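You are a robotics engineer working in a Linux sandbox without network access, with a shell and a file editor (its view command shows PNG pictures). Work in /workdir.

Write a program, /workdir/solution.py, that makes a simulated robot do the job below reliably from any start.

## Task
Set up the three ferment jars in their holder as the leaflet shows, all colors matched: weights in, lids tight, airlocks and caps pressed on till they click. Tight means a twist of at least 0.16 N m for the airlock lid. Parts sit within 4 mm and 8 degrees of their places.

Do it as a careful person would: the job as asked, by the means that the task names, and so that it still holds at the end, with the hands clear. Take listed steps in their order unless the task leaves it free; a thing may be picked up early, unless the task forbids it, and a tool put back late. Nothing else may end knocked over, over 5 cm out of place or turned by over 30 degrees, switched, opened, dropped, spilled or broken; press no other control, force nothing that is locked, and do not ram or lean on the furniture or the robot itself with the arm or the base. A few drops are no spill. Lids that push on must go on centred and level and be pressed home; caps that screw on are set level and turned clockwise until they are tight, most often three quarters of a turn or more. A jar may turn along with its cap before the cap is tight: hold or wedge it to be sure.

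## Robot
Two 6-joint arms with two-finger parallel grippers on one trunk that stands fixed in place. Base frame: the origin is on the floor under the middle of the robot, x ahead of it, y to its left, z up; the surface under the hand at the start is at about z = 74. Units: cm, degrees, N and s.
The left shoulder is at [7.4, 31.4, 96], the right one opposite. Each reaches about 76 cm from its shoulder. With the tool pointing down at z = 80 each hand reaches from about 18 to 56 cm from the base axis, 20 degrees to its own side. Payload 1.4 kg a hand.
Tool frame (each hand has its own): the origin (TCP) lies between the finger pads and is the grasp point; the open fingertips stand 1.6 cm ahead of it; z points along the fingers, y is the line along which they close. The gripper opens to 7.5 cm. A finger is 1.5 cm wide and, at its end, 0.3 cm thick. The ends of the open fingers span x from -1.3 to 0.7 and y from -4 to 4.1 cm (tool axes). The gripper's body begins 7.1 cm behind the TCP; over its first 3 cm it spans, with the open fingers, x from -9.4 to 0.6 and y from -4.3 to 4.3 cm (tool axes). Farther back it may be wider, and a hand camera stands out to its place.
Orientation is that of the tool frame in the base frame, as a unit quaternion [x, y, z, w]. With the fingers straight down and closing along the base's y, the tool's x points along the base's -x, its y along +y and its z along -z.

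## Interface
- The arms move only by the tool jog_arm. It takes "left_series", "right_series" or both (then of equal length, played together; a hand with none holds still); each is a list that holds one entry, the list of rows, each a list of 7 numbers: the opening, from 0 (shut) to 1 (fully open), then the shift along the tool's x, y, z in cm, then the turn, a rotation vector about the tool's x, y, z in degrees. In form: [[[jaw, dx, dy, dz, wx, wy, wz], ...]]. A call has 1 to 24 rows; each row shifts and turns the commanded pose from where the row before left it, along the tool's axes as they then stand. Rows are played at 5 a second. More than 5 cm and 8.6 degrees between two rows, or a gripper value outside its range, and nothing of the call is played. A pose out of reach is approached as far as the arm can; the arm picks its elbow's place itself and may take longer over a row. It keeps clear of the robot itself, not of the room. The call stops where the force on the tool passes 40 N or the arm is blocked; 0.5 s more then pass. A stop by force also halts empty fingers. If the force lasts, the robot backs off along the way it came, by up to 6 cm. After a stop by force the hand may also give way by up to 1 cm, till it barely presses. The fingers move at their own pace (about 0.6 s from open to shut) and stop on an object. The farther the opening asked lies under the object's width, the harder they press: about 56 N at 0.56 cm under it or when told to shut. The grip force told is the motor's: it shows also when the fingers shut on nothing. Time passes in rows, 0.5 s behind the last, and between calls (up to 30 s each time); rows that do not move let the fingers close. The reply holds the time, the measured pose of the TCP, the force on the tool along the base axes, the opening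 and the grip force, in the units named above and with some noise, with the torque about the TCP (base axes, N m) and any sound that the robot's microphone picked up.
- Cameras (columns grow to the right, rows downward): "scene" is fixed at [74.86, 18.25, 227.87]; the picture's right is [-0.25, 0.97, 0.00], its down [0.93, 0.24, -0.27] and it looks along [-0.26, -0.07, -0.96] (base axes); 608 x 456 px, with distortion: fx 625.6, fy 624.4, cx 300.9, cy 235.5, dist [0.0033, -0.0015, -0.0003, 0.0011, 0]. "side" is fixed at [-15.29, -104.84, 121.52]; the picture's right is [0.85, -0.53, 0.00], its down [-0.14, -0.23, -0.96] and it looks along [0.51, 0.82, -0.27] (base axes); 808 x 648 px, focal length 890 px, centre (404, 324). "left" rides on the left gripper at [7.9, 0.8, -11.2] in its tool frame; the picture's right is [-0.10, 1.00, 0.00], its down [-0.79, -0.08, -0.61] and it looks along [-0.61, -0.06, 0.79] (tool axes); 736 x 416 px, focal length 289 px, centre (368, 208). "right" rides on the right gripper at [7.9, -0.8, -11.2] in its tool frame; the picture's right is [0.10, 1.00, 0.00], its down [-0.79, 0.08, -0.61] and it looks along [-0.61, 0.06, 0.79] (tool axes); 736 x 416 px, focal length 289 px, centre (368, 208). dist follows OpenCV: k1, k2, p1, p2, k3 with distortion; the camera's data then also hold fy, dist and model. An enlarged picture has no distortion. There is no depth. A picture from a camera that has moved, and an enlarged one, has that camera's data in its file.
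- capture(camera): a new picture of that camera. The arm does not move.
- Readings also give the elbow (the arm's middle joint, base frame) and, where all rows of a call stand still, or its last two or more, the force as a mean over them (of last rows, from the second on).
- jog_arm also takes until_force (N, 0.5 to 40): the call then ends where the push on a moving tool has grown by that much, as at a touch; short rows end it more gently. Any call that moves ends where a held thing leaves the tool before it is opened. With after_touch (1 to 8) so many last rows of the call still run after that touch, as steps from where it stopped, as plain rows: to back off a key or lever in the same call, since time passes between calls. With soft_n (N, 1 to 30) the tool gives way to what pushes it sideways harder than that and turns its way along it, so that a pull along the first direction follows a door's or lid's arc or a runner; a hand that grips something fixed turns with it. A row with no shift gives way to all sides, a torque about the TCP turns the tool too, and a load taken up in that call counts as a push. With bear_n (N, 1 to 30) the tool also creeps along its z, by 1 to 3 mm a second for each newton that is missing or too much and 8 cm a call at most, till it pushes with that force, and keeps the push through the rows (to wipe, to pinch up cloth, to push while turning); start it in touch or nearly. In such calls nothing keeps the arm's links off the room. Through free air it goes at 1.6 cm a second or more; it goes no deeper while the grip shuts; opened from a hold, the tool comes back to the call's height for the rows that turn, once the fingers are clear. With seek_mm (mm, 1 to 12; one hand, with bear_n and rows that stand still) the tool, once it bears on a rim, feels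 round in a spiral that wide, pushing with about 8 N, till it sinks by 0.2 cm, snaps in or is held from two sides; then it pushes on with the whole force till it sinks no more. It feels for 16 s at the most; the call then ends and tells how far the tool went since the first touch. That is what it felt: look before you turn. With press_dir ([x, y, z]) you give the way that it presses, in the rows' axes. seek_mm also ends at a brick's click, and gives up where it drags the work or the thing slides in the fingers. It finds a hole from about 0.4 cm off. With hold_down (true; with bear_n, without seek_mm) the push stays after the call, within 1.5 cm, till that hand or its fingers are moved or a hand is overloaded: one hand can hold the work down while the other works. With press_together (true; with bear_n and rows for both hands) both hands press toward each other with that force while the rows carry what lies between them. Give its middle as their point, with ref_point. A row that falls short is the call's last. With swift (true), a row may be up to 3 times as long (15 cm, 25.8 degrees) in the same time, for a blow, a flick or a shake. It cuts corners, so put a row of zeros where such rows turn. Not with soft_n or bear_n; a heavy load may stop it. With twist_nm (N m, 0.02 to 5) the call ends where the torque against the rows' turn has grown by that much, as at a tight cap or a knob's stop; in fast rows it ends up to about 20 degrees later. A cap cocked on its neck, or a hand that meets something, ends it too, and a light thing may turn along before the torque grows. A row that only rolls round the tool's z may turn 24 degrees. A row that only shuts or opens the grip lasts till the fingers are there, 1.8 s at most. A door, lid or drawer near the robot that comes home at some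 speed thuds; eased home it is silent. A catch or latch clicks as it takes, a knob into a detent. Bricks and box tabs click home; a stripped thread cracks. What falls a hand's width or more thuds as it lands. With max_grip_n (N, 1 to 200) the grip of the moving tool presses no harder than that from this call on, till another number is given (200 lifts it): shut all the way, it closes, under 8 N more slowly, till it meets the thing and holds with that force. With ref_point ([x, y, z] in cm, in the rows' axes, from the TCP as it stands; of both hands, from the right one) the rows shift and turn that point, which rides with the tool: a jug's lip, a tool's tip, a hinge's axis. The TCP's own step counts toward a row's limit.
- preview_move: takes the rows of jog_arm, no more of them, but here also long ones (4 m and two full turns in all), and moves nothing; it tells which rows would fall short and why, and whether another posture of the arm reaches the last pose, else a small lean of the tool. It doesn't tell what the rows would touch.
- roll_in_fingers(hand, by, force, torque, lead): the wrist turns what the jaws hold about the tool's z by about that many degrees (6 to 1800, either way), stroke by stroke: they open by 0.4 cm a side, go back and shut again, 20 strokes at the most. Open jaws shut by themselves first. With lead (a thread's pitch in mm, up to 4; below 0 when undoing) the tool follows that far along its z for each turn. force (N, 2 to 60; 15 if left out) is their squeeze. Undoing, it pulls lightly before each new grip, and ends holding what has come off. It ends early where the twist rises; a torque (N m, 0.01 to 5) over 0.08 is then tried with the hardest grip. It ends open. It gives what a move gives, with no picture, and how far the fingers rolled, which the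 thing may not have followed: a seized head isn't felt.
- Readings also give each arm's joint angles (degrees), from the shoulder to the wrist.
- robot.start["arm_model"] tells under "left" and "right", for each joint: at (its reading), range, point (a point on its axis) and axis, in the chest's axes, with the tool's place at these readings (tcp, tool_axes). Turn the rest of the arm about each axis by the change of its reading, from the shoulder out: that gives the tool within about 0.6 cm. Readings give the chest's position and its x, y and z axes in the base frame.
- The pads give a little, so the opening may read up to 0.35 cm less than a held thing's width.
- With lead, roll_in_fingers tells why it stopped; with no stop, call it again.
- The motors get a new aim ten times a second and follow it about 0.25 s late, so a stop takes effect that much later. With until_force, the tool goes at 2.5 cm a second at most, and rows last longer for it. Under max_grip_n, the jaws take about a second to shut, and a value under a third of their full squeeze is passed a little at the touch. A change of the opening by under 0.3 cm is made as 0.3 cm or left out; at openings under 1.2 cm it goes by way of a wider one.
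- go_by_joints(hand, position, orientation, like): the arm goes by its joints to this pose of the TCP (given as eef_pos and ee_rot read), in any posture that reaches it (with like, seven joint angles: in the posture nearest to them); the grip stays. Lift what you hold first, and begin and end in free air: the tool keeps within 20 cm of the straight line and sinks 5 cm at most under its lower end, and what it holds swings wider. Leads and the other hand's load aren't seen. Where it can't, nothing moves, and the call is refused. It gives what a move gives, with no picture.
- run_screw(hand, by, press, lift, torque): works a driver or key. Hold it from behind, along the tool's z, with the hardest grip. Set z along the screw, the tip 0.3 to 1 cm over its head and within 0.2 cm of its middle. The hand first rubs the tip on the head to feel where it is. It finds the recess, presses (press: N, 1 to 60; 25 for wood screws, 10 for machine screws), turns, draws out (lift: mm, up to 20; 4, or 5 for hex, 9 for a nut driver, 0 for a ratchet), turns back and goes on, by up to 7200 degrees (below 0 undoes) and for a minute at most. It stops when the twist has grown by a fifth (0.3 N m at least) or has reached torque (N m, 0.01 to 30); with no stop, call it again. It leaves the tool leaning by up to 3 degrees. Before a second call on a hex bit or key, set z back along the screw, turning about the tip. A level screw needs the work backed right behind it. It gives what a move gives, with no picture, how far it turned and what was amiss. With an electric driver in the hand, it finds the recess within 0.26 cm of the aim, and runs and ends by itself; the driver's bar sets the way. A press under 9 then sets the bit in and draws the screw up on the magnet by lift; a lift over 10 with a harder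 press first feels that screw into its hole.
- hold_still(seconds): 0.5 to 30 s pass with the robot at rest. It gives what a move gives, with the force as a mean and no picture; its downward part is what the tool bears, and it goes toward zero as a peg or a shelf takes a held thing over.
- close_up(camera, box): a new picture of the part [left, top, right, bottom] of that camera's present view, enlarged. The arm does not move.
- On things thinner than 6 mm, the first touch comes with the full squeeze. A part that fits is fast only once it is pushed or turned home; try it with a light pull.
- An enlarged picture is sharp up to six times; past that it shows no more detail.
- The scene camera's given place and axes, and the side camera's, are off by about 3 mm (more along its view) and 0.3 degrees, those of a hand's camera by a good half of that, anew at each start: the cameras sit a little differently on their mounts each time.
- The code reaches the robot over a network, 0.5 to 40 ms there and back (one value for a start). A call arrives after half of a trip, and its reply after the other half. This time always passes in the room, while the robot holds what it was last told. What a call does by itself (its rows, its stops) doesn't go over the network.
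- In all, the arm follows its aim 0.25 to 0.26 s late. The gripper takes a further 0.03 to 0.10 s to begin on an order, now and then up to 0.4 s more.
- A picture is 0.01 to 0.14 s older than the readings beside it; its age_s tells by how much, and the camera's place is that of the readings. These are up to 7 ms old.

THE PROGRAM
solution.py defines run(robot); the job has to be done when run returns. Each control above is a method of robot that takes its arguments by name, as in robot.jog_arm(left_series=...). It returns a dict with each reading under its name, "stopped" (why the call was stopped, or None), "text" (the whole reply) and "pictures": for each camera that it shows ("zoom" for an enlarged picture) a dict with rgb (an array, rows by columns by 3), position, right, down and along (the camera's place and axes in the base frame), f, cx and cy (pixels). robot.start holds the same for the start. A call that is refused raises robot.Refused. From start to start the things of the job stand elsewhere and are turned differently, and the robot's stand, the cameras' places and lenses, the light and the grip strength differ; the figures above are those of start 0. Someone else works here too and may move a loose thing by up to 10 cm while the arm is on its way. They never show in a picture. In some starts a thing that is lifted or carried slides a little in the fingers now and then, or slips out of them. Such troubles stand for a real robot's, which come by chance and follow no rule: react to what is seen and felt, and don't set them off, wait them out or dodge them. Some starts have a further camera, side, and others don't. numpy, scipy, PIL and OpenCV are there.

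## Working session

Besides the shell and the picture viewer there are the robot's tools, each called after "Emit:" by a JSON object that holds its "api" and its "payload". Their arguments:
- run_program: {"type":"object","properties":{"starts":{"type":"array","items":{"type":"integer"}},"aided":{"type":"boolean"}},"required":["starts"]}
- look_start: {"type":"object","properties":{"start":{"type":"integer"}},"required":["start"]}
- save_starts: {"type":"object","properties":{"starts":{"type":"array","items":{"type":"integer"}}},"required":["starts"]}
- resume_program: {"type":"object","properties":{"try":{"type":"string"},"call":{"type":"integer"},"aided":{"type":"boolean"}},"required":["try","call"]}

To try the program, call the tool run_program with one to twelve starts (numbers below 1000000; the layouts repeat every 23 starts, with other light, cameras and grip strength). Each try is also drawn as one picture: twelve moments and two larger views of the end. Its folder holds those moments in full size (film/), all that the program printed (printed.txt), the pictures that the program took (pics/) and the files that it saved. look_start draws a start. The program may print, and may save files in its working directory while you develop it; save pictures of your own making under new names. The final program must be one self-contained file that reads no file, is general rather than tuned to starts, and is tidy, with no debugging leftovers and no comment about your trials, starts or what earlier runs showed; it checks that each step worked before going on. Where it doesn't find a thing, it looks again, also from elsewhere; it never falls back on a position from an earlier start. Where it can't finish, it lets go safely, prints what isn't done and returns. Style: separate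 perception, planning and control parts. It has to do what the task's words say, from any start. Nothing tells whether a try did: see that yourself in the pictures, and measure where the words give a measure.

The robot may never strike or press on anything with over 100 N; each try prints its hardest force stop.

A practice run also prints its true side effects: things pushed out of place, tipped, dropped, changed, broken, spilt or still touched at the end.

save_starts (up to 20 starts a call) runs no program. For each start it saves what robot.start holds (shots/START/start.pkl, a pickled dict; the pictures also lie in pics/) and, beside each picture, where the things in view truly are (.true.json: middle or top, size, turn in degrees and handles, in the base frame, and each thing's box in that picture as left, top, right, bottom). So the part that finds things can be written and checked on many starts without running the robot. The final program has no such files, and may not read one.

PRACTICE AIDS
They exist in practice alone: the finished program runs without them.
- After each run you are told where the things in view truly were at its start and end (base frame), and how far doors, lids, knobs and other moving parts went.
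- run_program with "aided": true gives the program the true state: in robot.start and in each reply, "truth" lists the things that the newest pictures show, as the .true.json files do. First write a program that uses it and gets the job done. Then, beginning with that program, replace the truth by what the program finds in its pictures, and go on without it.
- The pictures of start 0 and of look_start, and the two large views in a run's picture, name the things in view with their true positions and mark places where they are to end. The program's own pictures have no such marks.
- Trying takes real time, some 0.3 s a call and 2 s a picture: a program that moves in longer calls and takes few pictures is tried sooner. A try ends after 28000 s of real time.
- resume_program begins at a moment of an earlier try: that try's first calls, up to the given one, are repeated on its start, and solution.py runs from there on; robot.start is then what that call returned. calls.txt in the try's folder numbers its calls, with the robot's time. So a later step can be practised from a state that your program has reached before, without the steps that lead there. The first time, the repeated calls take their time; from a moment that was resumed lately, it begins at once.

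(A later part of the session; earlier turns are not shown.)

```bash
cd /workdir && cat src/h_skills.py
```

```text
# ======================================================================================
# Control: the skills of the hands
# ======================================================================================

SEARCH = ((0, 0), (0, 0), (0.15, 0), (-0.15, 0), (0, 0.15), (0, -0.15))     # where a part is tried, from its seat
TURNING_GRIP, PRESSING_GRIP = 40, 200
SNUG_TWIST, TIGHT_TWIST = 0.15, 0.25    # N m; the task asks for 0.16
THREAD_LENGTH = 530 * DEG               # about the turn that takes a lid from its rest to its seat
SNAPPING = ('airlock', 'cap')
PUSHES = (13, 19, 25, 31)


def hand_for(arm, seat):
    """The hand's pose that brings the held part to a seat with the least turn."""
    part = arm.held
    R = rot(turn_between(part.T[:3, 2], seat[:3, 2])) @ part.T[:3, :3]
    if part.kind == 'jar':
        R = rot(-seat[:3, 2] * wrap(heading(R[:, 0] @ seat[:3, :3]), np.pi / 2)) @ R
    return pose(seat[:3, 3], R) @ inv(part.local)


def misfit(T, seat):
    """How far a part at T is beside a seat and above it, and how many degrees it leans."""
    offset = apply(inv(seat), T[:3, 3])
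    return np.linalg.norm(offset[:2]), offset[2], angle_between(T[:3, 2], seat[:3, 2]) / DEG


class Skills:
    """Takes, carries and fits parts, and raises Trouble where a step's check fails."""

    def __init__(self, arms, world, eyes):
        self.arms, self.world, self.eyes = arms, world, eyes
        self.spotter = None     # the free arm, while it looks at a seat from the side

    # ---- getting about

    def other(self, arm):
        return self.arms[arm is self.arms[0]]

    def go(self, arm, goal):
        """Takes a hand, with what it holds, to a pose by a clear route."""
        points = HAND_POINTS.at(max(arm.width, arm.opening))
        if arm.held:
            points = np.vstack([points, apply(arm.held.local, arm.held.shape.skin[::5])])
        route = plan_route(arm, self.other(arm), goal, points, self.world.known([arm.held]))
        if route is None:
            raise NoRoute(f'the {arm.name} arm has no clear route')
        arm.travel(route)

    def park(self, arm):
        goal = polar_pose(arm, *PARKING)
        if np.linalg.norm(goal[:3, 3] - arm.T[:3, 3]) > 4:
            self.go(arm, goal)

    def park_free_hands(self):
        self.spotter = None
        for arm in self.arms * 2:
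            with contextlib.suppress(Trouble):
                if not arm.held:
                    self.park(arm)

    def make_room_for(self, arm):
        self.spotter = None
        self.park(self.other(arm))

    def look_out(self, arm, points, things, eye, elevations):
        """Takes a free hand to where it sees these points from another side than eye. Tells if it got there."""
        arm.opening = arm.OPEN
        for goal in plan_lookouts(arm, self.other(arm), points, things, eye, elevations):
            with contextlib.suppress(Trouble):
                self.go(arm, goal)
                self.eyes.watch(arm)
                return True
        return False

    def post_spotter(self, arm, part):
        """Has the free hand look at a part's seat from the side, if it can get to such a place."""
        if self.spotter is None:
            below = self.world.below(part)
            radius = min(part.shape.radius, below.shape.radius)
            points = np.vstack([outline(SPECS[part.kind].travel + z, radius, count=8) for z in (-4 * (part.kind != 'jar'), -1, 0, 1)])
            if self.look_out(self.other(arm), apply(self.world.seat(part), points), self.world.known([part, below]),
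                             apply(arm.T, arm.mount[:3, 3]), (10, 20, 32)):
                self.spotter = self.other(arm)

    def examine(self, part):
        """Looks from above and from two sides at a part that may lie any way."""
        guess = part.T
        points, middle = apply(guess, part.shape.extent[::5]), apply(guess, part.shape.middle)
        around = middle + (0.6 * part.shape.reach + 1) * box((-1, -1, -1), (1, 1, 1))
        near, far = sorted(self.arms, key=lambda arm: np.linalg.norm(middle - arm.chain.points[0]))
        self.park_free_hands()
        shots = [self.eyes.shoot(self.eyes.scene, around, 6)]
        for arm in (near, far, near):
            if len(shots) < 3 and self.look_out(arm, points, self.world.known([part]), shots[-1].view().eye, (40, 52)):
                shots.append(self.eyes.shoot(arm, around, 6))
        self.eyes.examine(shots, part, guess)

    # ---- taking and letting go

    def take_hold(self, arm, part, grip, goal, squeeze):
        """Looks at a part from close by, and shuts the fingers on it near this pose of the hand. Gives that pose."""
        part.tried.add(grip)
        self.make_room_for(arm)
        arm.opening = widest_opening(goal, grip.width, self.world.known([part]))
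        self.go(arm, standoff(arm, goal))
        thought = apply(part.T, part.shape.middle)
        if not self.eyes.watch(arm) and part.seated:
            raise Trouble('the holder has moved')
        if part.local is None or np.linalg.norm(apply(part.T, part.shape.middle) - thought) > 1.5:
            raise Trouble(f'the {part} has moved')
        fit = self.eyes.inspect(arm, part)
        if fit.score < 0.33:
            part.lose()
            raise Trouble(f'the {part} is not where it was')
        part.T = fit.T
        things, poses = self.world.known([part]), part.T @ grip.offsets
        turns = np.array([np.linalg.norm(difference(T, goal)[3:]) for T in poses])
        goal = best_pose(arm, poses[turns <= (turns.min() if part.seated else 25 * DEG)], grip.width + 1.2, things, 1.5)[1]
        if goal is None:
            raise Trouble(f'the {part} needs another grasp')
        arm.opening = widest_opening(goal, grip.width, things)
        stop = shifted(goal, min(2.2, (arm.T[:3, 3] - goal[:3, 3]) @ way_out(goal)) * way_out(goal))
        arm.line(stop, 0.9)
        arm.settle(stop, apply(stop, PINCH), 0.15, 0.4, 1.0, 1)
        arm.line(goal, 0.9)
        goal = self.centre_fingers(arm, part, goal)
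        self.shut(arm, part, grip, squeeze)
        return goal

    def centre_fingers(self, arm, part, goal):
        """Nudges the open fingers till a picture shows them round the part as meant. Gives the hand's pose for that."""
        for _ in range(3):
            arm.settle(goal, apply(goal, PINCH), 0.15, 0.2, 1.0, 3)
            fit = self.eyes.inspect(arm, part)
            if fit.score > 0.33:
                pinch = apply(goal, PINCH)
                goal = shifted(goal, apply(fit.T @ inv(part.T), pinch) - pinch)
                part.T = fit.T
            miss = np.linalg.norm(apply(goal, PINCH) - apply(arm.T, PINCH))
            if miss < 0.35:
                break
        if miss > 0.6:
            self.back_off(arm)
            raise Trouble(f'the fingers stay {miss:.1f} cm from their place on the {part}')
        return goal

    def shut(self, arm, part, grip, squeeze):
        arm.set_opening(0, squeeze)
        if abs(arm.width - grip.width) > 0.55:
            raise Trouble(f'the fingers closed to {arm.width:.1f} cm on the {part}')
        part.attach(arm)
        part.local[1, 3] -= apply(part.local, grip.height * UP)[1]
        arm.held, arm.grip = part, grip

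    def pick(self, arm, part, grip):
        spec = SPECS[part.kind]
        self.take_hold(arm, part, grip, best_grasp(arm, grip, part.T, self.world.known([part]))[1], spec.squeeze)
        arm.bear(spec.weight, 1)
        arm.line(shifted(arm.T, 2.3 * UP), 0.8)
        self.check_hold(arm)

    def check_hold(self, arm):
        if not arm.holds():
            raise Trouble(f'the {arm.held} has left the hand')

    def open_hand(self, arm, opening):
        arm.bear(0.0)
        if arm.held:
            arm.held.attach(self.world.holder if arm.held.seated else None)
            arm.held = None
        arm.set_opening(min(opening, arm.OPEN))

    def release(self, arm):
        """Opens the fingers where they are and draws the hand back."""
        self.open_hand(arm, arm.width + 1.3)
        self.back_off(arm)

    def back_off(self, arm):
        arm.line(standoff(arm, arm.T), 1.0)

    def lower(self, arm, goal):
        """Lowers the held part till it rests. Gives how far above the goal that is."""
        arm.line(shifted(goal, -0.5 * UP), 0.45, free=False)
        arm.bear(-1.5, 1)
        return arm.T[2, 3] - goal[2, 3]

    def remeasure(self, arm, shots, slide):
        """Notes how the held part now sits between the fingers."""
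        self.check_hold(arm)
        part, fit = arm.held, self.eyes.measure_held(shots, arm, slide)
        if fit.merit < 0.3:
            fit = self.eyes.find_in_hand([shot.camera for shot in shots], arm)
        swing, part.T = angle_between(part.T[:3, 2], fit.T[:3, 2]), fit.T
        if swing > 15 * DEG:
            raise Trouble(f'the {part} has turned in the fingers')

    def set_down(self, arm, spot):
        """Puts the held part on the table."""
        part = arm.held
        self.make_room_for(arm)
        goal = best_pose(arm, spot @ spins(part.kind) @ inv(part.local), arm.grip.width + 1.2, self.world.known([part]), 2.5)[1]
        if goal is None:
            raise BadHold(f'the {part} cannot be set down there')
        self.go(arm, shifted(goal, 1.5 * UP))
        self.eyes.watch(arm)
        self.remeasure(arm, [self.eyes.shoot(arm, apply(part.T, 1.2 * part.shape.corners))], 0.3)
        self.lower(arm, hand_for(arm, spot))
        self.release(arm)
        fit = self.eyes.inspect(arm, part)
        part.T = fit.T
        part.upset = fit.score < 0.42 or np.abs(tilt_of(fit.T) - SPECS[part.kind].tilts).min() > 10

    # ---- bringing a part into its seat

    def line_up(self, arm, slide):
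        """Measures the held part and the thing below it in the same pictures. Gives the part's seat."""
        shots, seat = self.eyes.view_seat(arm.held, arm, self.spotter)
        self.remeasure(arm, shots, slide)
        return seat

    def hover(self, arm, seat, nudge):
        """Brings the held part to just above the rim, nudged aside by that much. Gives the seat as seen from there."""
        part, spec = arm.held, SPECS[arm.held.kind]
        for _ in range(3):
            goal = shifted(hand_for(arm, seat), nudge + spec.travel * UP)
            if goal[2, 3] > arm.T[2, 3] - 1.2:
                arm.line(shifted(arm.T, (goal[2, 3] - arm.T[2, 3] + 1.6) * UP), 0.6, load=spec.weight)
            arm.line(shifted(goal, UP), 0.6)
            arm.descend(shifted(goal, 0.4 * UP), part.T[:3, 3])
            seat = self.line_up(arm, 0.12)
            aside, height, lean = misfit(part.T, shifted(seat, nudge))
            if aside < spec.leeway and height > spec.travel + 0.1 and lean < 2.5:
                break
        return seat

    def insert(self, arm):
        """Lowers the held part into its seat, trying again and nearby if it comes to rest on the rim."""
        part, spec = arm.held, SPECS[arm.held.kind]
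        self.make_room_for(arm)
        offsets = spins(part.kind) @ inv(part.local)
        _, goal, drop = best_release(arm, part.kind, offsets, arm.grip.width, self.world.seat(part), self.world.known([part]))
        if goal is None or not arm.grip.final:
            raise BadHold(f'the {part} cannot be fitted as it is held')
        self.go(arm, shifted(goal, (spec.travel + 1.6 - drop) * UP))
        if not self.eyes.watch(arm):
            raise Trouble('the holder has moved')
        self.post_spotter(arm, part)
        seat = self.line_up(arm, 0.3)
        for x, y in SEARCH:
            seat = self.hover(arm, seat, (x, y, 0))
            goal = shifted(hand_for(arm, seat), (x, y, 0))
            arm.descend(shifted(goal, (spec.travel - 0.3) * UP), part.T[:3, 3])
            clicks = arm.clicks
            height = self.lower(arm, shifted(goal, (drop + spec.rest) * UP)) + drop + spec.rest
            part.engaged = part.kind in SNAPPING and arm.clicks > clicks
            part.seated = part.engaged or height < spec.travel - 0.35
            if not part.engaged and (spec.rest or not part.seated):
                seat = self.line_up(arm, 0.25)
                aside, height, lean = misfit(part.T, seat)
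                part.seated = aside < 0.3 and height < (spec.rest + spec.travel) / 2 and lean < 5
            if part.seated:
                return
        raise BadHold(f'the {part} does not go in')

    def confirm(self, arm, part, fastened):
        """Looks from two sides at a part that has been let go at its seat, and notes how it sits."""
        spec = SPECS[part.kind]
        self.world.put_in_seat(part, fastened)
        part.fitted = False
        self.eyes.watch(arm)
        self.post_spotter(arm, part)
        shots, seat = self.eyes.view_seat(part, arm, self.spotter)
        part.attach(None)
        part.T = shifted(seat, UP * (0 if fastened else spec.rest))
        fit = self.eyes.measure(shots, part, pose_doubt(part, part.T, 0.25, 0.4, 4, 3))
        aside, height, lean = misfit(fit.T, seat)
        if fit.score < 0.28 and not part.engaged:
            part.lose(fallen=True)
            raise Trouble(f'the {part} does not show in its place')
        astray = aside > 0.45 or height > spec.rest + 0.4 or lean > 7
        if astray and not part.engaged:
            part.T, part.seated = fit.T, False
            raise Trouble(f'the {part} is {aside:.1f} cm beside its seat, {height:.1f} above it and leans by {lean:.0f} degrees')
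        self.world.put_in_seat(part, fastened and (part.kind in SNAPPING or height < 0.35 and not astray))

    # ---- fastening

    def press(self, arm):
        """Presses the held part down, harder and harder. Tells if it has clicked."""
        part, clicks = arm.held, arm.clicks
        with contextlib.suppress(Stopped):
            arm.set_opening(0, PRESSING_GRIP)
            for force in np.unique(np.minimum(PUSHES, arm.hardest_push(arm.T))):
                if arm.clicks == clicks and not part.engaged:
                    arm.push(force)
        part.engaged |= arm.clicks > clicks
        return part.engaged

    def twist(self, arm, centre, arc, step, torque):
        """Turns the held lid clockwise till the twist has grown by torque. Gives the turn, and if that ended it."""
        start, stiff = arm.T, False
        arm.bear(-3.0)
        poses = np.array([turned(start, -angle * UP, centre) for angle in np.linspace(0, arc, int(arc / step - 0.01) + 2)[1:]])
        try:
            arm.follow(arm.joints_for(poses), free=False, twist_nm=torque)
        except Stopped as stop:
            if 'torque' not in str(stop):
                raise
            stiff = True
        return wrap(difference(start, arm.T)[5] - arc / 2) + arc / 2, stiff

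    def screw(self, arm, start, arc):
        """Turns the held lid stroke by stroke, each that long from the hand's pose start. Tells if it came tight.

        Once the twist has grown, slow and harder strokes test it; the more of them, the earlier that was.
        """
        lid, grip = arm.held, arm.grip
        centre, total, stalls = lid.T[:3, 3], 0.0, 0
        for _ in range(int(2 * THREAD_LENGTH / arc) + 6):
            stroke = (min(arc, 40 * DEG), 2 * DEG, TIGHT_TWIST) if stalls else (arc, 7.5 * DEG, SNUG_TWIST)
            turn, stiff = self.twist(arm, centre, *stroke)
            total, stalls = total + turn, (stalls + 1) * stiff
            lid.engaged |= total > np.pi
            if stalls >= (2 if total > 0.9 * THREAD_LENGTH else 4) and turn < 20 * DEG:
                return True
            self.open_hand(arm, 7.3)
            goal = shifted(start, -min(total / THREAD_LENGTH, 1) * SPECS['lid'].rest * UP)
            angles = np.linspace(max(turn, 0), 0, int(abs(turn) / (7.5 * DEG)) + 2)[1:]
            arm.follow(arm.joints_for(np.array([turned(goal, -angle * UP, centre) for angle in angles])))
            arm.settle(goal, apply(arm.T, PINCH), 0.2, 0.3, 2.0, 3)
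            self.shut(arm, lid, grip, TURNING_GRIP)
        return False

    def fasten(self, part):
        """Screws or presses a seated part home, from a new hold where need be, lets go and checks it."""
        arm = part.base if part.base in self.arms else None
        if arm and part.kind == 'lid':
            self.release(arm)
            self.world.put_in_seat(part, False)
            arm = None
        if arm is None:
            plan, squeeze = (plan_turn, TURNING_GRIP) if part.kind == 'lid' else (plan_press, SPECS[part.kind].squeeze)
            hold = plan(self.arms, part, self.world.known([part]))
            if hold.arm is None:
                part.tried.clear()
                raise Trouble(f'no hand can get hold of the {part}')
            arm = hold.arm
            start = self.take_hold(arm, part, hold.grip, hold.T, squeeze)
        fastened = self.screw(arm, start, hold.arc) if part.kind == 'lid' else not SPECS[part.kind].rest or self.press(arm)
        self.release(arm)
        self.confirm(arm, part, fastened)
        if not part.fitted:
            raise Trouble(f'the {part} is not yet home')

    # ---- after trouble

    def withdraw(self, arm):
        """Gets a hand clear of its work. It keeps what it carries."""
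        if arm.held and arm.held.seated:
            self.world.put_in_seat(arm.held, False)
        elif arm.held and not arm.holds():
            arm.held.lose(fallen=True)
            arm.held = None
        if arm.held and not arm.held.seated:
            goal = shifted(arm.T, 2 * UP)
            if np.isfinite(arm.strain(goal)):
                arm.line(goal, 0.8, load=SPECS[arm.held.kind].weight)
        else:
            self.release(arm)

    def look_in_seat(self, part):
        """Looks whether a part that has gone astray has fallen into its seat."""
        above = Thing(part.kind, T=shifted(self.world.seat(part), (SPECS[part.kind].travel + 1) * UP))
        hold = plan_press(self.arms, above, self.world.known())
        if hold.arm is not None:
            self.make_room_for(hold.arm)
            hold.arm.opening = min(hold.grip.width + 1.2, hold.arm.OPEN)
            self.go(hold.arm, standoff(hold.arm, hold.T))
            self.confirm(hold.arm, part, part.engaged if part.kind in SNAPPING else part.kind != 'lid')

    def put_away(self, arm):
        """Sets the held part down on a free spot, as near to its usual way up as can be."""
        spot = plan_set_down(arm, self.world.known([arm.held]))
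        if spot is None:
            raise Trouble(f'there is no room to set the {arm.held} down')
        self.set_down(arm, spot)
```

```bash
cd /workdir && cat src/i_job.py; cat src/a_head.py; cat exp_full.py; cat build.sh use.sh
```

```text
# ======================================================================================
# The job
# ======================================================================================

ATTEMPTS = 12
SURVEYS = ({'left': ((18, 37, 100, 20), (-8, 32, 97, 3), (-30, 38, 100, 20)),
            'right': ((2, 37, 100, 20), (-12, 32, 97, 3), (-30, 38, 100, 20))},
           {'left': ((35, 34, 99, 10), (5, 44, 100, 15), (-20, 46, 100, 25), (-45, 32, 99, 5)),
            'right': ((20, 34, 99, 10), (-5, 44, 100, 15), (-25, 46, 100, 25), (-45, 32, 99, 5))})


class Job:
    """Fits the parts in the leaflet's order: all jars, then the weights, the lids, the airlocks and the caps."""

    def __init__(self, robot):
        self.world = World()
        calibration = Calibration(self.world.boards)
        self.arms = [Arm(robot, name, calibration) for name in ('left', 'right')]
        self.eyes = Eyes(robot, self.world, calibration, self.arms)
        self.skills = Skills(self.arms, self.world, self.eyes)

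    def survey(self, places):
        """Looks over the whole table with the fixed camera and with each free hand."""
        free = [arm for arm in self.arms if not arm.held]
        self.skills.park_free_hands()
        shots = self.eyes.overview() + [self.eyes.shoot(arm) for arm in self.arms if arm.held]
        for arm in free if len(free) == len(self.arms) else ():
            arm.opening = 0.5
            for place in places[arm.name]:
                with contextlib.suppress(Trouble):
                    self.skills.go(arm, polar_pose(arm, *place))
                    shots.append(self.eyes.shoot(arm))
            self.skills.park(arm)
        self.eyes.make_out(shots)

    def find(self, things):
        """Makes sure that the places of these things are known."""
        for places in (*SURVEYS, SURVEYS[0]):
            if any(thing.local is None for thing in things):
                with contextlib.suppress(Trouble):
                    self.survey(places)
        missing = [str(thing) for thing in things if thing.local is None]
        if missing:
            raise Trouble(f'not found: {", ".join(missing)}')

    def advance(self, part):
        """Takes a part as far as one grasp goes: into its seat and home, or to the table for a better grasp."""
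        world, skills = self.world, self.skills
        if part.upset and part.base is None:
            skills.examine(part)
            if part.local is None:
                raise Trouble(f'the {part} is not where it seemed to be')
        if not part.seated and part.base is None:
            others, overturned = world.known([part]), part.overturned
            move = plan_righting(self.arms, part, others) if overturned else plan_move(self.arms, part, world.seat(part), others)
            if move.arm is None:
                part.lose()
                part.tried.clear()
                raise Trouble(f'no hand can take the {part}')
            skills.pick(move.arm, part, move.grip)
            if overturned:
                part.tried.clear()
                return skills.put_away(move.arm)
            if move.spot is not None:
                return skills.set_down(move.arm, move.spot)
        if not part.seated:
            skills.insert(part.base)
        skills.fasten(part)

    def recover(self, part, trouble):
        """Gets the hands clear, and brings the world up to date."""
        for arm in self.arms:
            if arm.held or arm.opening == 0 or isinstance(trouble, Stopped):
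                self.skills.withdraw(arm)
        if isinstance(trouble, BadHold) and part.base in self.arms:
            self.skills.put_away(part.base)
        if isinstance(trouble, NoRoute):
            self.skills.park_free_hands()
        if 'holder' in str(trouble):
            self.survey(SURVEYS[0])
        if part.local is None and part.misses and self.world.holder.local is not None:
            if np.linalg.norm((part.misses[-1] - self.world.seat(part)[:3, 3])[:2]) < 7:
                self.skills.look_in_seat(part)

    def fit(self, part):
        for _ in range(ATTEMPTS):
            self.find([self.world.holder, part])
            try:
                self.advance(part)
            except Trouble as trouble:
                print(f'{part}: {trouble}')
                with contextlib.suppress(Trouble):
                    self.recover(part, trouble)
            if part.fitted:
                return
        raise Trouble(f'the {part} could not be fitted')

    def work(self):
        for parts in self.world.parts.values():
            while todo := [part for part in parts if not part.fitted]:
                self.find([self.world.holder, *todo])
                self.fit(plan_next(self.arms, self.world, todo))

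    def finish(self):
        """Leaves the hands empty and clear, and tells what is not done."""
        for arm, step in itertools.product(self.arms, (self.skills.withdraw, self.skills.put_away) * 3):
            if arm.held:
                with contextlib.suppress(Trouble):
                    step(arm)
        self.skills.park_free_hands()
        undone = [str(part) for parts in self.world.parts.values() for part in parts if not part.fitted]
        print(f'Not done: {", ".join(undone)}.' if undone else 'All three jars are set up.')


def run(robot):
    job = Job(robot)
    try:
        job.work()
    except (Trouble, robot.Refused) as trouble:
        print(f'Giving up: {trouble}.')
    finally:
        job.finish()
"""Sets up three ferment jars in their holder: jars, weights, lids, airlocks, caps.

Lengths are in cm and forces in N. A pose is a 4x4 matrix, in the base frame unless named otherwise.
"""
import contextlib
import functools
import itertools
from typing import NamedTuple

import cv2
import numpy as np
from scipy.optimize import least_squares
from scipy.spatial import ConvexHull
from scipy.spatial.transform import Rotation

UP = np.array([0.0, 0.0, 1.0])
DEG = np.pi / 180


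def first(option):
    return option[0]


# ======================================================================================
# Geometry
# ======================================================================================

def unit(v):
    v = np.asarray(v, float)
    return v / (np.sqrt((v * v).sum(-1, keepdims=True)) + 1e-12)


def rot(vector):
    return cv2.Rodrigues(np.asarray(vector, float))[0]


def rotvec(matrix):
    return Rotation.from_matrix(matrix[:3, :3]).as_rotvec()


def pose(position=(0, 0, 0), rotation=None):
    T = np.eye(4)
    T[:3, 3] = position
    if rotation is not None:
        T[:3, :3] = rotation
    return T


def inv(T):
    return pose(-T[:3, :3].T @ T[:3, 3], T[:3, :3].T)


def apply(T, points):
    return np.asarray(points, float) @ T[:3, :3].T + T[:3, 3]


def shifted(T, shift):
    return pose(T[:3, 3] + shift, T[:3, :3])


def moved(poses, shifts):
    poses = poses.copy()
    poses[..., :3, 3] += shifts
    return poses


def turned(T, vector, about):
    """T turned by a rotation vector about a point."""
    R = rot(vector)
    return pose(about + R @ (T[:3, 3] - about), R @ T[:3, :3])


def difference(A, B):
    """Shift and rotation vector that lead from pose B to pose A."""
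    return np.r_[A[:3, 3] - B[:3, 3], rotvec(A[:3, :3] @ B[:3, :3].T)]


def stepped(T, step):
    return pose(T[:3, 3] + step[:3], rot(step[3:]) @ T[:3, :3])


def turn_between(a, b):
    """The shortest rotation vector that takes direction a to direction b."""
    axis = np.cross(unit(a), unit(b))
    return unit(axis) * np.arctan2(np.linalg.norm(axis), unit(a) @ unit(b))


def angle_between(a, b):
    return np.arccos(np.clip(unit(a) @ unit(b), -1, 1))


def tilt_of(poses):
    """How many degrees the z axis is from upright."""
    return np.arccos(np.clip(poses[..., 2, 2], -1, 1)) / DEG


def wrap(angle, period=2 * np.pi):
    return (angle + period / 2) % period - period / 2


def heading(v):
    return np.arctan2(v[1], v[0])


def level(angle):
    return np.array([np.cos(angle), np.sin(angle), 0.0])
from devkit import *
NAMES={'jar':'ferment jar','weight':'pickling weight','lid':'airlock lid','airlock':'airlock','cap':'airlock cap','holder':'jar holder'}
def tru(thing,T=None):
    at=apply(thing.T if T is None else T,thing.shape.middle)
    c=[t for _,ts in reversed(G.get('recent',[])) for t in ts if t['name']==NAMES[thing.kind] or (thing.kind=='jar' and t['name'].endswith('ferment jar'))]
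    return min(c,key=lambda t:round(np.linalg.norm(np.array(t['centre'])-at))) if c else None
def versus(w,part,seat):
    d=apply(part.T,part.shape.middle)-apply(seat,part.shape.middle)
    s='est %s lean %.1f'%(d,angle_between(part.T[:3,2],seat[:3,2])/DEG)
    b=w.below(part); p,q=tru(part),tru(b)
    if p and q:
        B=pose(np.array(q['centre'])-b.shape.middle,rot(UP*heading(b.T[:3,0])))
        if b.kind=='holder': B[:3,:3]=rot(UP*(heading(b.T[:3,0])+wrap(q['yaw']*DEG-heading(b.T[:3,0]),np.pi/2)))
        s+=' TRUE %s tilt %s/%s'%(np.array(p['centre'])-apply(w.seat(part,B),part.shape.middle),p['tilt'],q['tilt'])
    return s
def err(part):
    p=tru(part) if part.local is not None else None
    return 'est-true %s tilt %.0f/%s'%(apply(part.T,part.shape.middle)-p['centre'],angle_between(part.T[:3,2],UP)/DEG,p['tilt']) if p else ''
traced(Skills,'lower',lambda s,r,arm,goal:'h=%.2f lateral %s F %s'%(r,(arm.T[:2,3]-goal[:2,3]),arm.force))
traced(Skills,'shut',lambda s,r,arm,part,grip,sq:'%s w %.2f grip %s %s'%(part,arm.width,arm.reply[arm.name+'_grip_force'],err(part)))
def cf(s,r,arm,part,goal):
    return '%s shift %s miss %s turn %.1f q %s'%(part,apply(r,PINCH)-apply(goal,PINCH),apply(arm.T,PINCH)-apply(r,PINCH),np.linalg.norm(difference(r,arm.T)[3:])/DEG,np.round(arm.q/DEG))
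traced(Skills,'centre_fingers',cf)
traced(Skills,'line_up',lambda s,r,arm,slide:versus(s.world,arm.held,r))
traced(Skills,'twist',lambda s,r,arm,c,arc,step,tq:'%.0f of %.0f stiff %s tq %s F %s w %.2f'%(r[0]/DEG,arc/DEG,r[1],arm.torque,arm.force,arm.width))
traced(Arm,'push',lambda s,r,f:'%.0f clicks %d F %s w %.2f at %s'%(f,s.clicks,s.force,s.width,s.T[:3,3]))
traced(Skills,'post_spotter',lambda s,r,arm,part:s.spotter and s.spotter.name)
_mis=lib.misfit
def misfit_(T,seat):
    r=_mis(T,seat); f=sys._getframe(1)
    if f.f_code.co_name=='confirm':
        part=f.f_locals['part']; old=part.T; part.T=T; log('   confirm',part,versus(f.f_locals['self'].world,part,seat)); part.T=old
    return r
lib.misfit=misfit_
def announce(cls,name,show):
    f=getattr(cls,name)
    def g(self,*a,**k):
        log(show(self,*a,**k)); return f(self,*a,**k)
    setattr(cls,name,g)
announce(Skills,'take_hold',lambda s,arm,part,grip,goal,sq:'HOLD %s %s h%.1f t%.0f at %s'%(part,arm.name,grip.height,grip.tilt,part.T[:3,3]))
announce(Skills,'set_down',lambda s,arm,spot:'SETDOWN %s'%spot[:3,3])
announce(Job,'survey',lambda s,p:'SURVEY missing %s'%[str(t) for t in s.world.missing()][:4])
_fit=Job.fit
def fit_(self,part):
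    G['on']=True; checkpoint(self,str(part)); _fit(self,part)
Job.fit=fit_
def pr(*a): log('PRINT',*a); print(*a)
lib.print=pr
def run(robot):
    job,resumed=begin(robot)
    try: job.work()
    except Trouble as t: pr('Giving up',t)
    except Exception: log(traceback.format_exc()); raise
    finally: job.finish()
_ex=Eyes.examine
def ex(self,shots,part,guess):
    t=tru(part) if part.local is not None else None; before=err(part)
    pickle.dump((self,shots,part,[ts for _,ts in G.get('recent',[])],guess),open('ex_%d.pkl'%G['calls'],'wb'))
    _ex(self,shots,part,guess); log('EXAMINED',part,[s.camera.name for s in shots],'before',before,'after',err(part) if part.local is not None else 'LOST')
Eyes.examine=ex
cd /workdir; cat src/*.py > lib.py
#!/bin/sh
printf "import sys; sys.path.insert(0,'/workdir')\nfrom $1 import run\n" > /workdir/solution.py
```

```bash
cd /workdir && sed -n 1,330p src/e_model.py
```

```text
# ======================================================================================
# Perception: what is known of the table and of where the hands and cameras truly are
# ======================================================================================

SHAPES = {
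    'holder': holder_shape(), 'jar tray': tray_shape(10, 13),
    'parts tray': tray_shape(11, 13, STANDS), 'leaflet': leaflet_shape(),
    'jar': jar_shape(), 'weight': weight_shape(), 'lid': lid_shape(), 'airlock': airlock_shape(), 'cap': cap_shape(),
}


class Spec(NamedTuple):
    """How a kind of part goes onto the thing below it."""
    below: str
    seat: float         # the height of its foot above that thing's foot in the end
    travel: float       # how far above the seat it meets the rim
    rest: float         # how far above the seat it comes to rest, if it has to be screwed or pressed home
    leeway: float       # how far off centre it may meet the rim
    squeeze: float
    weight: float
    tilts: tuple        # the tilts at which it can lie on the table, the usual one first (degrees)
    tipping: float      # how far from that one it may be let go, and still fall into it


SPECS = {
    'jar': Spec('holder', POCKET_FLOOR, 1.4, 0.0, 0.17, 50, 3.0, (0, 90), 8),
    'weight': Spec('jar', 7.5, 3.3, 0.0, 0.22, 25, 0.4, (0, 90, 130, 180), 50),
    'lid': Spec('jar', 9.5, 1.3, 0.6, 0.14, 30, 0.15, (0, 90, 152, 180), 55),
    'airlock': Spec('lid', 1.4, 1.2, 0.1, 0.14, 35, 0.1, (90, 180), 70),
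    'cap': Spec('airlock', 6.33, 0.7, 0.1, 0.1, 35, 0.05, (0, 90, 180), 50),
}


class Thing:
    """A thing on the table. Its pose is kept relative to its base: a hand, another thing or nothing."""

    def __init__(self, kind, colour=None, T=None):
        self.kind, self.colour = kind, colour
        self.base, self.local = None, T
        self.seated = False     # it rests in its place
        self.engaged = False    # its thread or its snap has taken, so that it must not be lifted
        self.fitted = False     # it is screwed or pressed home, where it has to be
        self.tried = set()      # the grips that have been used on it
        self.upset = False      # it has fallen or could not be found, so that it may lie any way
        self.misses = []        # the places at which it got lost

    @property
    def shape(self):
        return SHAPES[self.kind]

    def __str__(self):
        return f'{self.colour} {self.kind}' if self.colour else self.kind

    @property
    def T(self):
        base = np.eye(4) if self.base is None else self.base.T
        return None if base is None or self.local is None else base @ self.local

    @T.setter
    def T(self, T):
        self.local = T if self.base is None else inv(self.base.T) @ T

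    def attach(self, base):
        T, self.base = self.T, base
        self.T = T

    def lose(self, fallen=False):
        if self.T is not None:
            self.misses.append(self.T[:3, 3])
            self.upset |= self.overturned
        self.upset |= fallen or len(self.misses) > 1
        self.base, self.local, self.seated = None, None, False

    @property
    def overturned(self):
        return self.kind != 'airlock' and tilt_of(self.T) > 40


class Calibration:
    """A Kalman filter over the errors of the cameras' poses and the places of the large flat things.

    An arm's errors are offsets of its six joints, of its base and of its tool.
    """

    ARM = np.r_[[1.3 * DEG] * 6, [0.8] * 3, [0.4 * DEG] * 3, [0.2] * 3, [0.4 * DEG] * 3]
    SCENE = np.r_[0.4, 0.4, 0.8, [0.35 * DEG] * 3]
    PLANAR = [0, 1, 5]

    def __init__(self, landmarks):
        deviations = {'left': self.ARM, 'right': self.ARM, 'scene': self.SCENE}
        deviations.update({thing: np.array([1.0, 1.0, 3 * DEG]) for thing in landmarks})
        ends = np.cumsum([len(d) for d in deviations.values()])
        self.index = {key: np.arange(end - len(d), end) for (key, d), end in zip(deviations.items(), ends)}
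        self.covariance = np.diag(np.concatenate(list(deviations.values())) ** 2)
        self.errors = {key: np.zeros(len(deviations[key])) for key in ('left', 'right', 'scene')}

    def loosen(self, thing, shift, turn):
        """Allows for the thing having moved by about that much (cm, degrees)."""
        i = self.index[thing]
        self.covariance[i, i] += np.array([shift, shift, turn * DEG]) ** 2

    def _model(self, shot, thing):
        lever = transport(thing.T[:3, 3] - shot.T[:3, 3])
        H = np.zeros((6, len(self.covariance)))
        H[:, self.index[shot.camera.name]] = -lever @ shot.sensitivity()
        if thing in self.index:
            H[self.PLANAR, self.index[thing]] = 1
        play = spread(0.08, 0.2) if shot.hand else spread(0.03, 0.02)
        return H, lever @ np.linalg.inv(play) @ lever.T

    def expectation(self, shot, thing):
        """The covariance of the pose at which this shot will show the thing."""
        H, noise = self._model(shot, thing)
        return H @ self.covariance @ H.T + noise

    def update(self, shot, thing, fit):
        H, noise = self._model(shot, thing)
        prior = H @ self.covariance @ H.T + noise
        gain = self.covariance @ H.T @ np.linalg.inv(prior)
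        step = gain @ difference(fit.T, thing.T)
        self.covariance -= gain @ (prior - np.linalg.inv(np.linalg.inv(prior) + fit.information)) @ gain.T
        for key, i in self.index.items():
            if key in self.errors:
                self.errors[key] += step[i]
            elif key.local is not None:
                key.T = stepped(key.T, np.eye(6)[:, self.PLANAR] @ step[i])


class SceneCamera:
    """The fixed camera, described like an arm that never moves."""

    name, q, shape, mount = 'scene', None, None, np.eye(4)

    def __init__(self, picture, calibration):
        self.lens, self.given, self.errors = picture, View(picture).camera, calibration.errors['scene']

    def pose_at(self, _):
        return stepped(self.given, self.errors)

    def sensitivity(self, _):
        return np.eye(6)


class Shot:
    """A picture and the posture it was taken in, so that its camera's pose follows the calibration."""

    def __init__(self, camera, picture, arms):
        self.camera, self.q, self.hand, self._view = camera, camera.q, camera.shape, View(picture)
        self.other_hands = [(arm.shape, arm.T) for arm in arms if arm is not camera]
        self.correction = np.eye(4)

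    @property
    def T(self):
        return self.correction @ self.camera.pose_at(self.q)

    def sensitivity(self):
        return self.camera.sensitivity(self.q)

    def view(self, things=()):
        """The picture, with the hands and these things as what may hide others."""
        hands = self.other_hands + [(self.hand, self.T)] * bool(self.hand)
        self._view.camera = self.T @ self.camera.mount
        self._view.blockers = [(thing.shape, thing.T) for thing in things] + hands
        return self._view


def ground_height(points, boards):
    """The height of the table, or of the tray or holder, under each point."""
    height = np.full(points.shape[:-1], TABLE)
    for board in boards:
        x, y, top = BOARD_SIZES[board.kind]
        local = apply(inv(board.T), points)[..., :2]
        height = np.where((np.abs(local) < (x / 2, y / 2)).all(-1), TABLE + top, height)
        for pocket in POCKETS if board.kind == 'holder' else ():
            height = np.where((np.abs(local - pocket) < POCKET_HALF).all(-1), TABLE + POCKET_FLOOR, height)
    return height


def resting_pose(shape, T, boards):
    """The pose near T in which the thing's middle lies lowest: level, or tipped over the edge of a board."""
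    middle = apply(T, shape.middle)
    points = apply(T, shape.skin) - middle
    points = points[points[:, 2] < points[:, 2].min() + 1.3]
    ground = ground_height(points + middle, boards)
    if np.ptp(ground) == 0:
        return shifted(T, UP * (ground[0] - points[:, 2].min() - middle[2]))
    points = points[::len(points) // 250 + 1]
    tips = np.array([np.zeros(3)] + [level(a * DEG) * tip * DEG for tip in range(3, 25, 3) for a in range(0, 360, 30)])
    moved = points @ Rotation.from_rotvec(tips).as_matrix().transpose(0, 2, 1)
    heights = (ground_height(moved + middle, boards) - moved[..., 2]).max(1)
    best = (heights + 0.1 * np.linalg.norm(tips, axis=1)).argmin()
    return shifted(turned(T, tips[best], middle), UP * (heights[best] - middle[2]))


def rests(kind, tilt, step):
    """The poses in which a part lies at that tilt with its colour over the origin, turned in steps of degrees."""
    shape = SHAPES[kind]
    yaws = range(0, 360 if tilt % 180 else 90 if kind == 'jar' else 1, step)
    turns = [rot(UP * yaw * DEG) @ rot((0, tilt * DEG, 0)) for yaw in yaws]
    return [pose(-np.r_[R[:2, 2] * shape.coat[:, 2].mean(), (shape.extent @ R[2]).min()], R) for R in turns]


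def pose_doubt(thing, T, shift, height, tilt, yaw):
    """The information matrix for a thing at about T. A round thing's turn about its axis is left alone."""
    if abs(T[2, 2]) > 0.7:
        turn = spread(1, (tilt, tilt, yaw if thing.kind == 'jar' else 0.5), T[:3, :3])
    else:
        aside = unit(np.cross(UP, T[:3, 2]))
        axes = np.column_stack([aside, np.cross(T[:3, 2], aside), T[:3, 2]])
        turn = spread(1, (tilt, yaw, tilt if thing.kind == 'jar' else 0.5), axes)
    information = spread((shift, shift, height), 1)
    information[3:, 3:] = turn[3:, 3:]
    lever = transport(T[:3, :3] @ thing.shape.middle)
    return lever.T @ information @ lever


def likely_poses(sights, thing, known):
    """Poses at which a thing's paints show, the best first: each with its score, and whether that is in a stand."""
    for sight in sights:
        sight.account_for(known)
    boards = [other for other in known if other.kind in BOARD_SIZES]
    z = TABLE + {'jar': 5.0, 'airlock': 2.4}.get(thing.kind, 1.6)
    ways = [T for tilt in SPECS[thing.kind].tilts[:None if thing.upset else 1] for T in rests(thing.kind, tilt, 15)]
    matches = []
    for spot in colour_spots(sights, own_paint(thing), z, 7, boards):
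        poses = [shifted(T, np.r_[spot[:2], ground_height(spot, boards)]) for T in ways]
        matches += [(*match, False) for match in match_paints(sights, thing, poses, spot, 2.0)]
    for tray in boards if thing.kind == 'airlock' else ():
        for x, y in STANDS if tray.kind == 'parts tray' else ():
            T = tray.T @ pose((x, y, STAND_SEAT))
            if colour_lead(sights, thing, T, known) > 0:
                matches += [(*match, True) for match in match_paints(sights, thing, [T], T[:3, 3] + 3 * UP, 0.3)]
    points = np.vstack([thing.shape.extent[::4], np.outer((0.5, 1, 1.5), thing.shape.middle)])
    room = clearance(np.array([match[1] for match in matches] + [np.eye(4)]), points, set(known) - set(boards), False)
    matches = [(score + 0.3 * min(0, spare + 0.6), *rest) for (score, *rest), spare in zip(matches, room)]
    return sorted((match for match in matches if match[0] > -0.2), key=first, reverse=True)


def apart(kind, A, B):
    """Whether two poses of a part differ by so much that each needs a fit of its own."""
    return max(np.linalg.norm(A[:2, 3] - B[:2, 3]) / 1.5, abs(A[2, 3] - B[2, 3]) / 0.5, angle_between(A[:3, 2], B[:3, 2]) / (9 * DEG),
               abs(difference(A, B)[5]) / (20 * DEG) * (kind == 'jar')) > 1


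def rests_near(shape, T, known):
    """How a thing would come to rest at T, and how it would if the edge of a board were a little elsewhere."""
    boards = [other for other in known if other.kind in BOARD_SIZES]
    nudges = [np.zeros(3)] + [0.6 * level(a * DEG) for a in range(0, 360, 90)]
    return [shifted(resting_pose(shape, shifted(T, nudge), boards), -nudge) for nudge in nudges]


def find_part(sights, thing, known):
    """Looks for a thing among what the known things leave unexplained. Gives its pose, or None."""
    doubt, effort = ((0.5, 0.4, 7, 8), 10) if thing.upset else ((0.35, 0.15, 3, 7), 4)
    best, tried = (-np.inf, None), []
    for score, T, in_stand in likely_poses(sights, thing, known):
        if (score + 0.65) / 2 < best[0] or len(tried) >= 3 * effort:
            break
        if sum(np.linalg.norm(T[:2, 3] - other[:2, 3]) < 4.5 for other in tried) >= effort and not in_stand:
            continue
        for rest in [T] if in_stand else rests_near(thing.shape, T, known):
            if all(apart(thing.kind, rest, other) for other in tried):
                tried.append(rest)
                views = clearest_views([sight.shot.view(known) for sight in sights], thing.shape, rest)
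                fit = search_pose(views, thing.shape, rest, pose_doubt(thing, rest, *doubt), 0.3, 1, 100 * effort)
                misses = sum(np.linalg.norm(fit.T[:3, 3] - miss) < 1.5 for miss in thing.misses)
                if score + fit.merit > 0.4 and colour_lead(sights, thing, fit.T, known) > -0.03:
                    best = max(best, ((score + fit.merit) / 2 - 0.15 * misses, fit.T), key=first)
    return best[1]


def tell_pose(sights, thing, guess, known):
    """Compares, in close-ups, all the ways in which a thing may lie. Gives the pose that explains the most edges, or None."""
    starts, tried, best = [], [guess], (0.0, None)
    for _, T, in_stand in likely_poses(sights, thing, known):
        rivals = [other for other in starts if abs(tilt_of(other) - tilt_of(T)) < 1]
        if len(rivals) < 3 and all(apart(thing.kind, T, other) for other in rivals):
            starts.append(T)
            for rest in [T] if in_stand else rests_near(thing.shape, T, known):
                tried += [rest] * all(apart(thing.kind, rest, other) for other in tried)
    for T in (T for tilt in SPECS[thing.kind].tilts for T in rests(thing.kind, tilt, 30)):
        rest = rests_near(thing.shape, shifted(T, apply(guess, thing.shape.middle) - apply(T, thing.shape.middle)), known)[0]
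        tried += [rest] * all(apart(thing.kind, rest, other) for other in tried)
    views = [sight.shot.view(known) for sight in sights]
    for T in tried:
        joint = search_pose(views, thing.shape, T, pose_doubt(thing, T, 0.5, 0.3, 5, 8), 0.3, 2, 1200)
        fits = [search_pose([view], thing.shape, joint.T, pose_doubt(thing, joint.T, 0.15, 0.15, 1.5, 2), 0.3, 1, 200) for view in views]
        evidence = sum(fit.length * (fit.merit - 0.004 * joint.surprise - 0.25) for fit in fits)
        if colour_lead(sights, thing, joint.T, known) > -0.03:
            best = max(best, (evidence, joint.T), key=first)
    return best[1]


def clearest_views(views, shape, T, count=4):
    """The views that show the most of a shape, in the most detail."""
    points = apply(T, shape.extent[::3])
    worth = [view.shows(points).mean() ** 2 * view.scale(T[:3, 3]) for view in views]
    return [views[i] for i in np.argsort(worth)[::-1][:count] if worth[i] >= 0.3 * max(worth)]


class World:
    """The things of the job, each with its pose once it has been found."""

    KINDS = ('jar', 'weight', 'lid', 'airlock', 'cap')

    def __init__(self):
        self.holder, self.leaflet = Thing('holder'), Thing('leaflet')
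        self.trays = [Thing('parts tray'), Thing('jar tray')]
        self.boards = [self.holder, *self.trays]
        self.parts = {kind: [Thing(kind, None if kind == 'weight' else colour) for colour in COLOURS]
                      for kind in self.KINDS}
        self.things = [*self.boards, self.leaflet, *itertools.chain(*self.parts.values())]

    def known(self, but=()):
        return [thing for thing in self.things if thing not in but and thing.T is not None]

    def place_of(self, part):
        """The part's place in the row of three."""
        return self.parts[part.kind].index(part)

    def below(self, part):
        kind = SPECS[part.kind].below
        return self.holder if kind == 'holder' else self.parts[kind][self.place_of(part)]

    def seat(self, part, below=None):
        """The pose in which a part is to end, given that of the thing below it."""
        x, y = POCKETS[self.place_of(part)] if part.kind == 'jar' else (0, 0)
        return (self.below(part).T if below is None else below) @ pose((x, y, SPECS[part.kind].seat))
```

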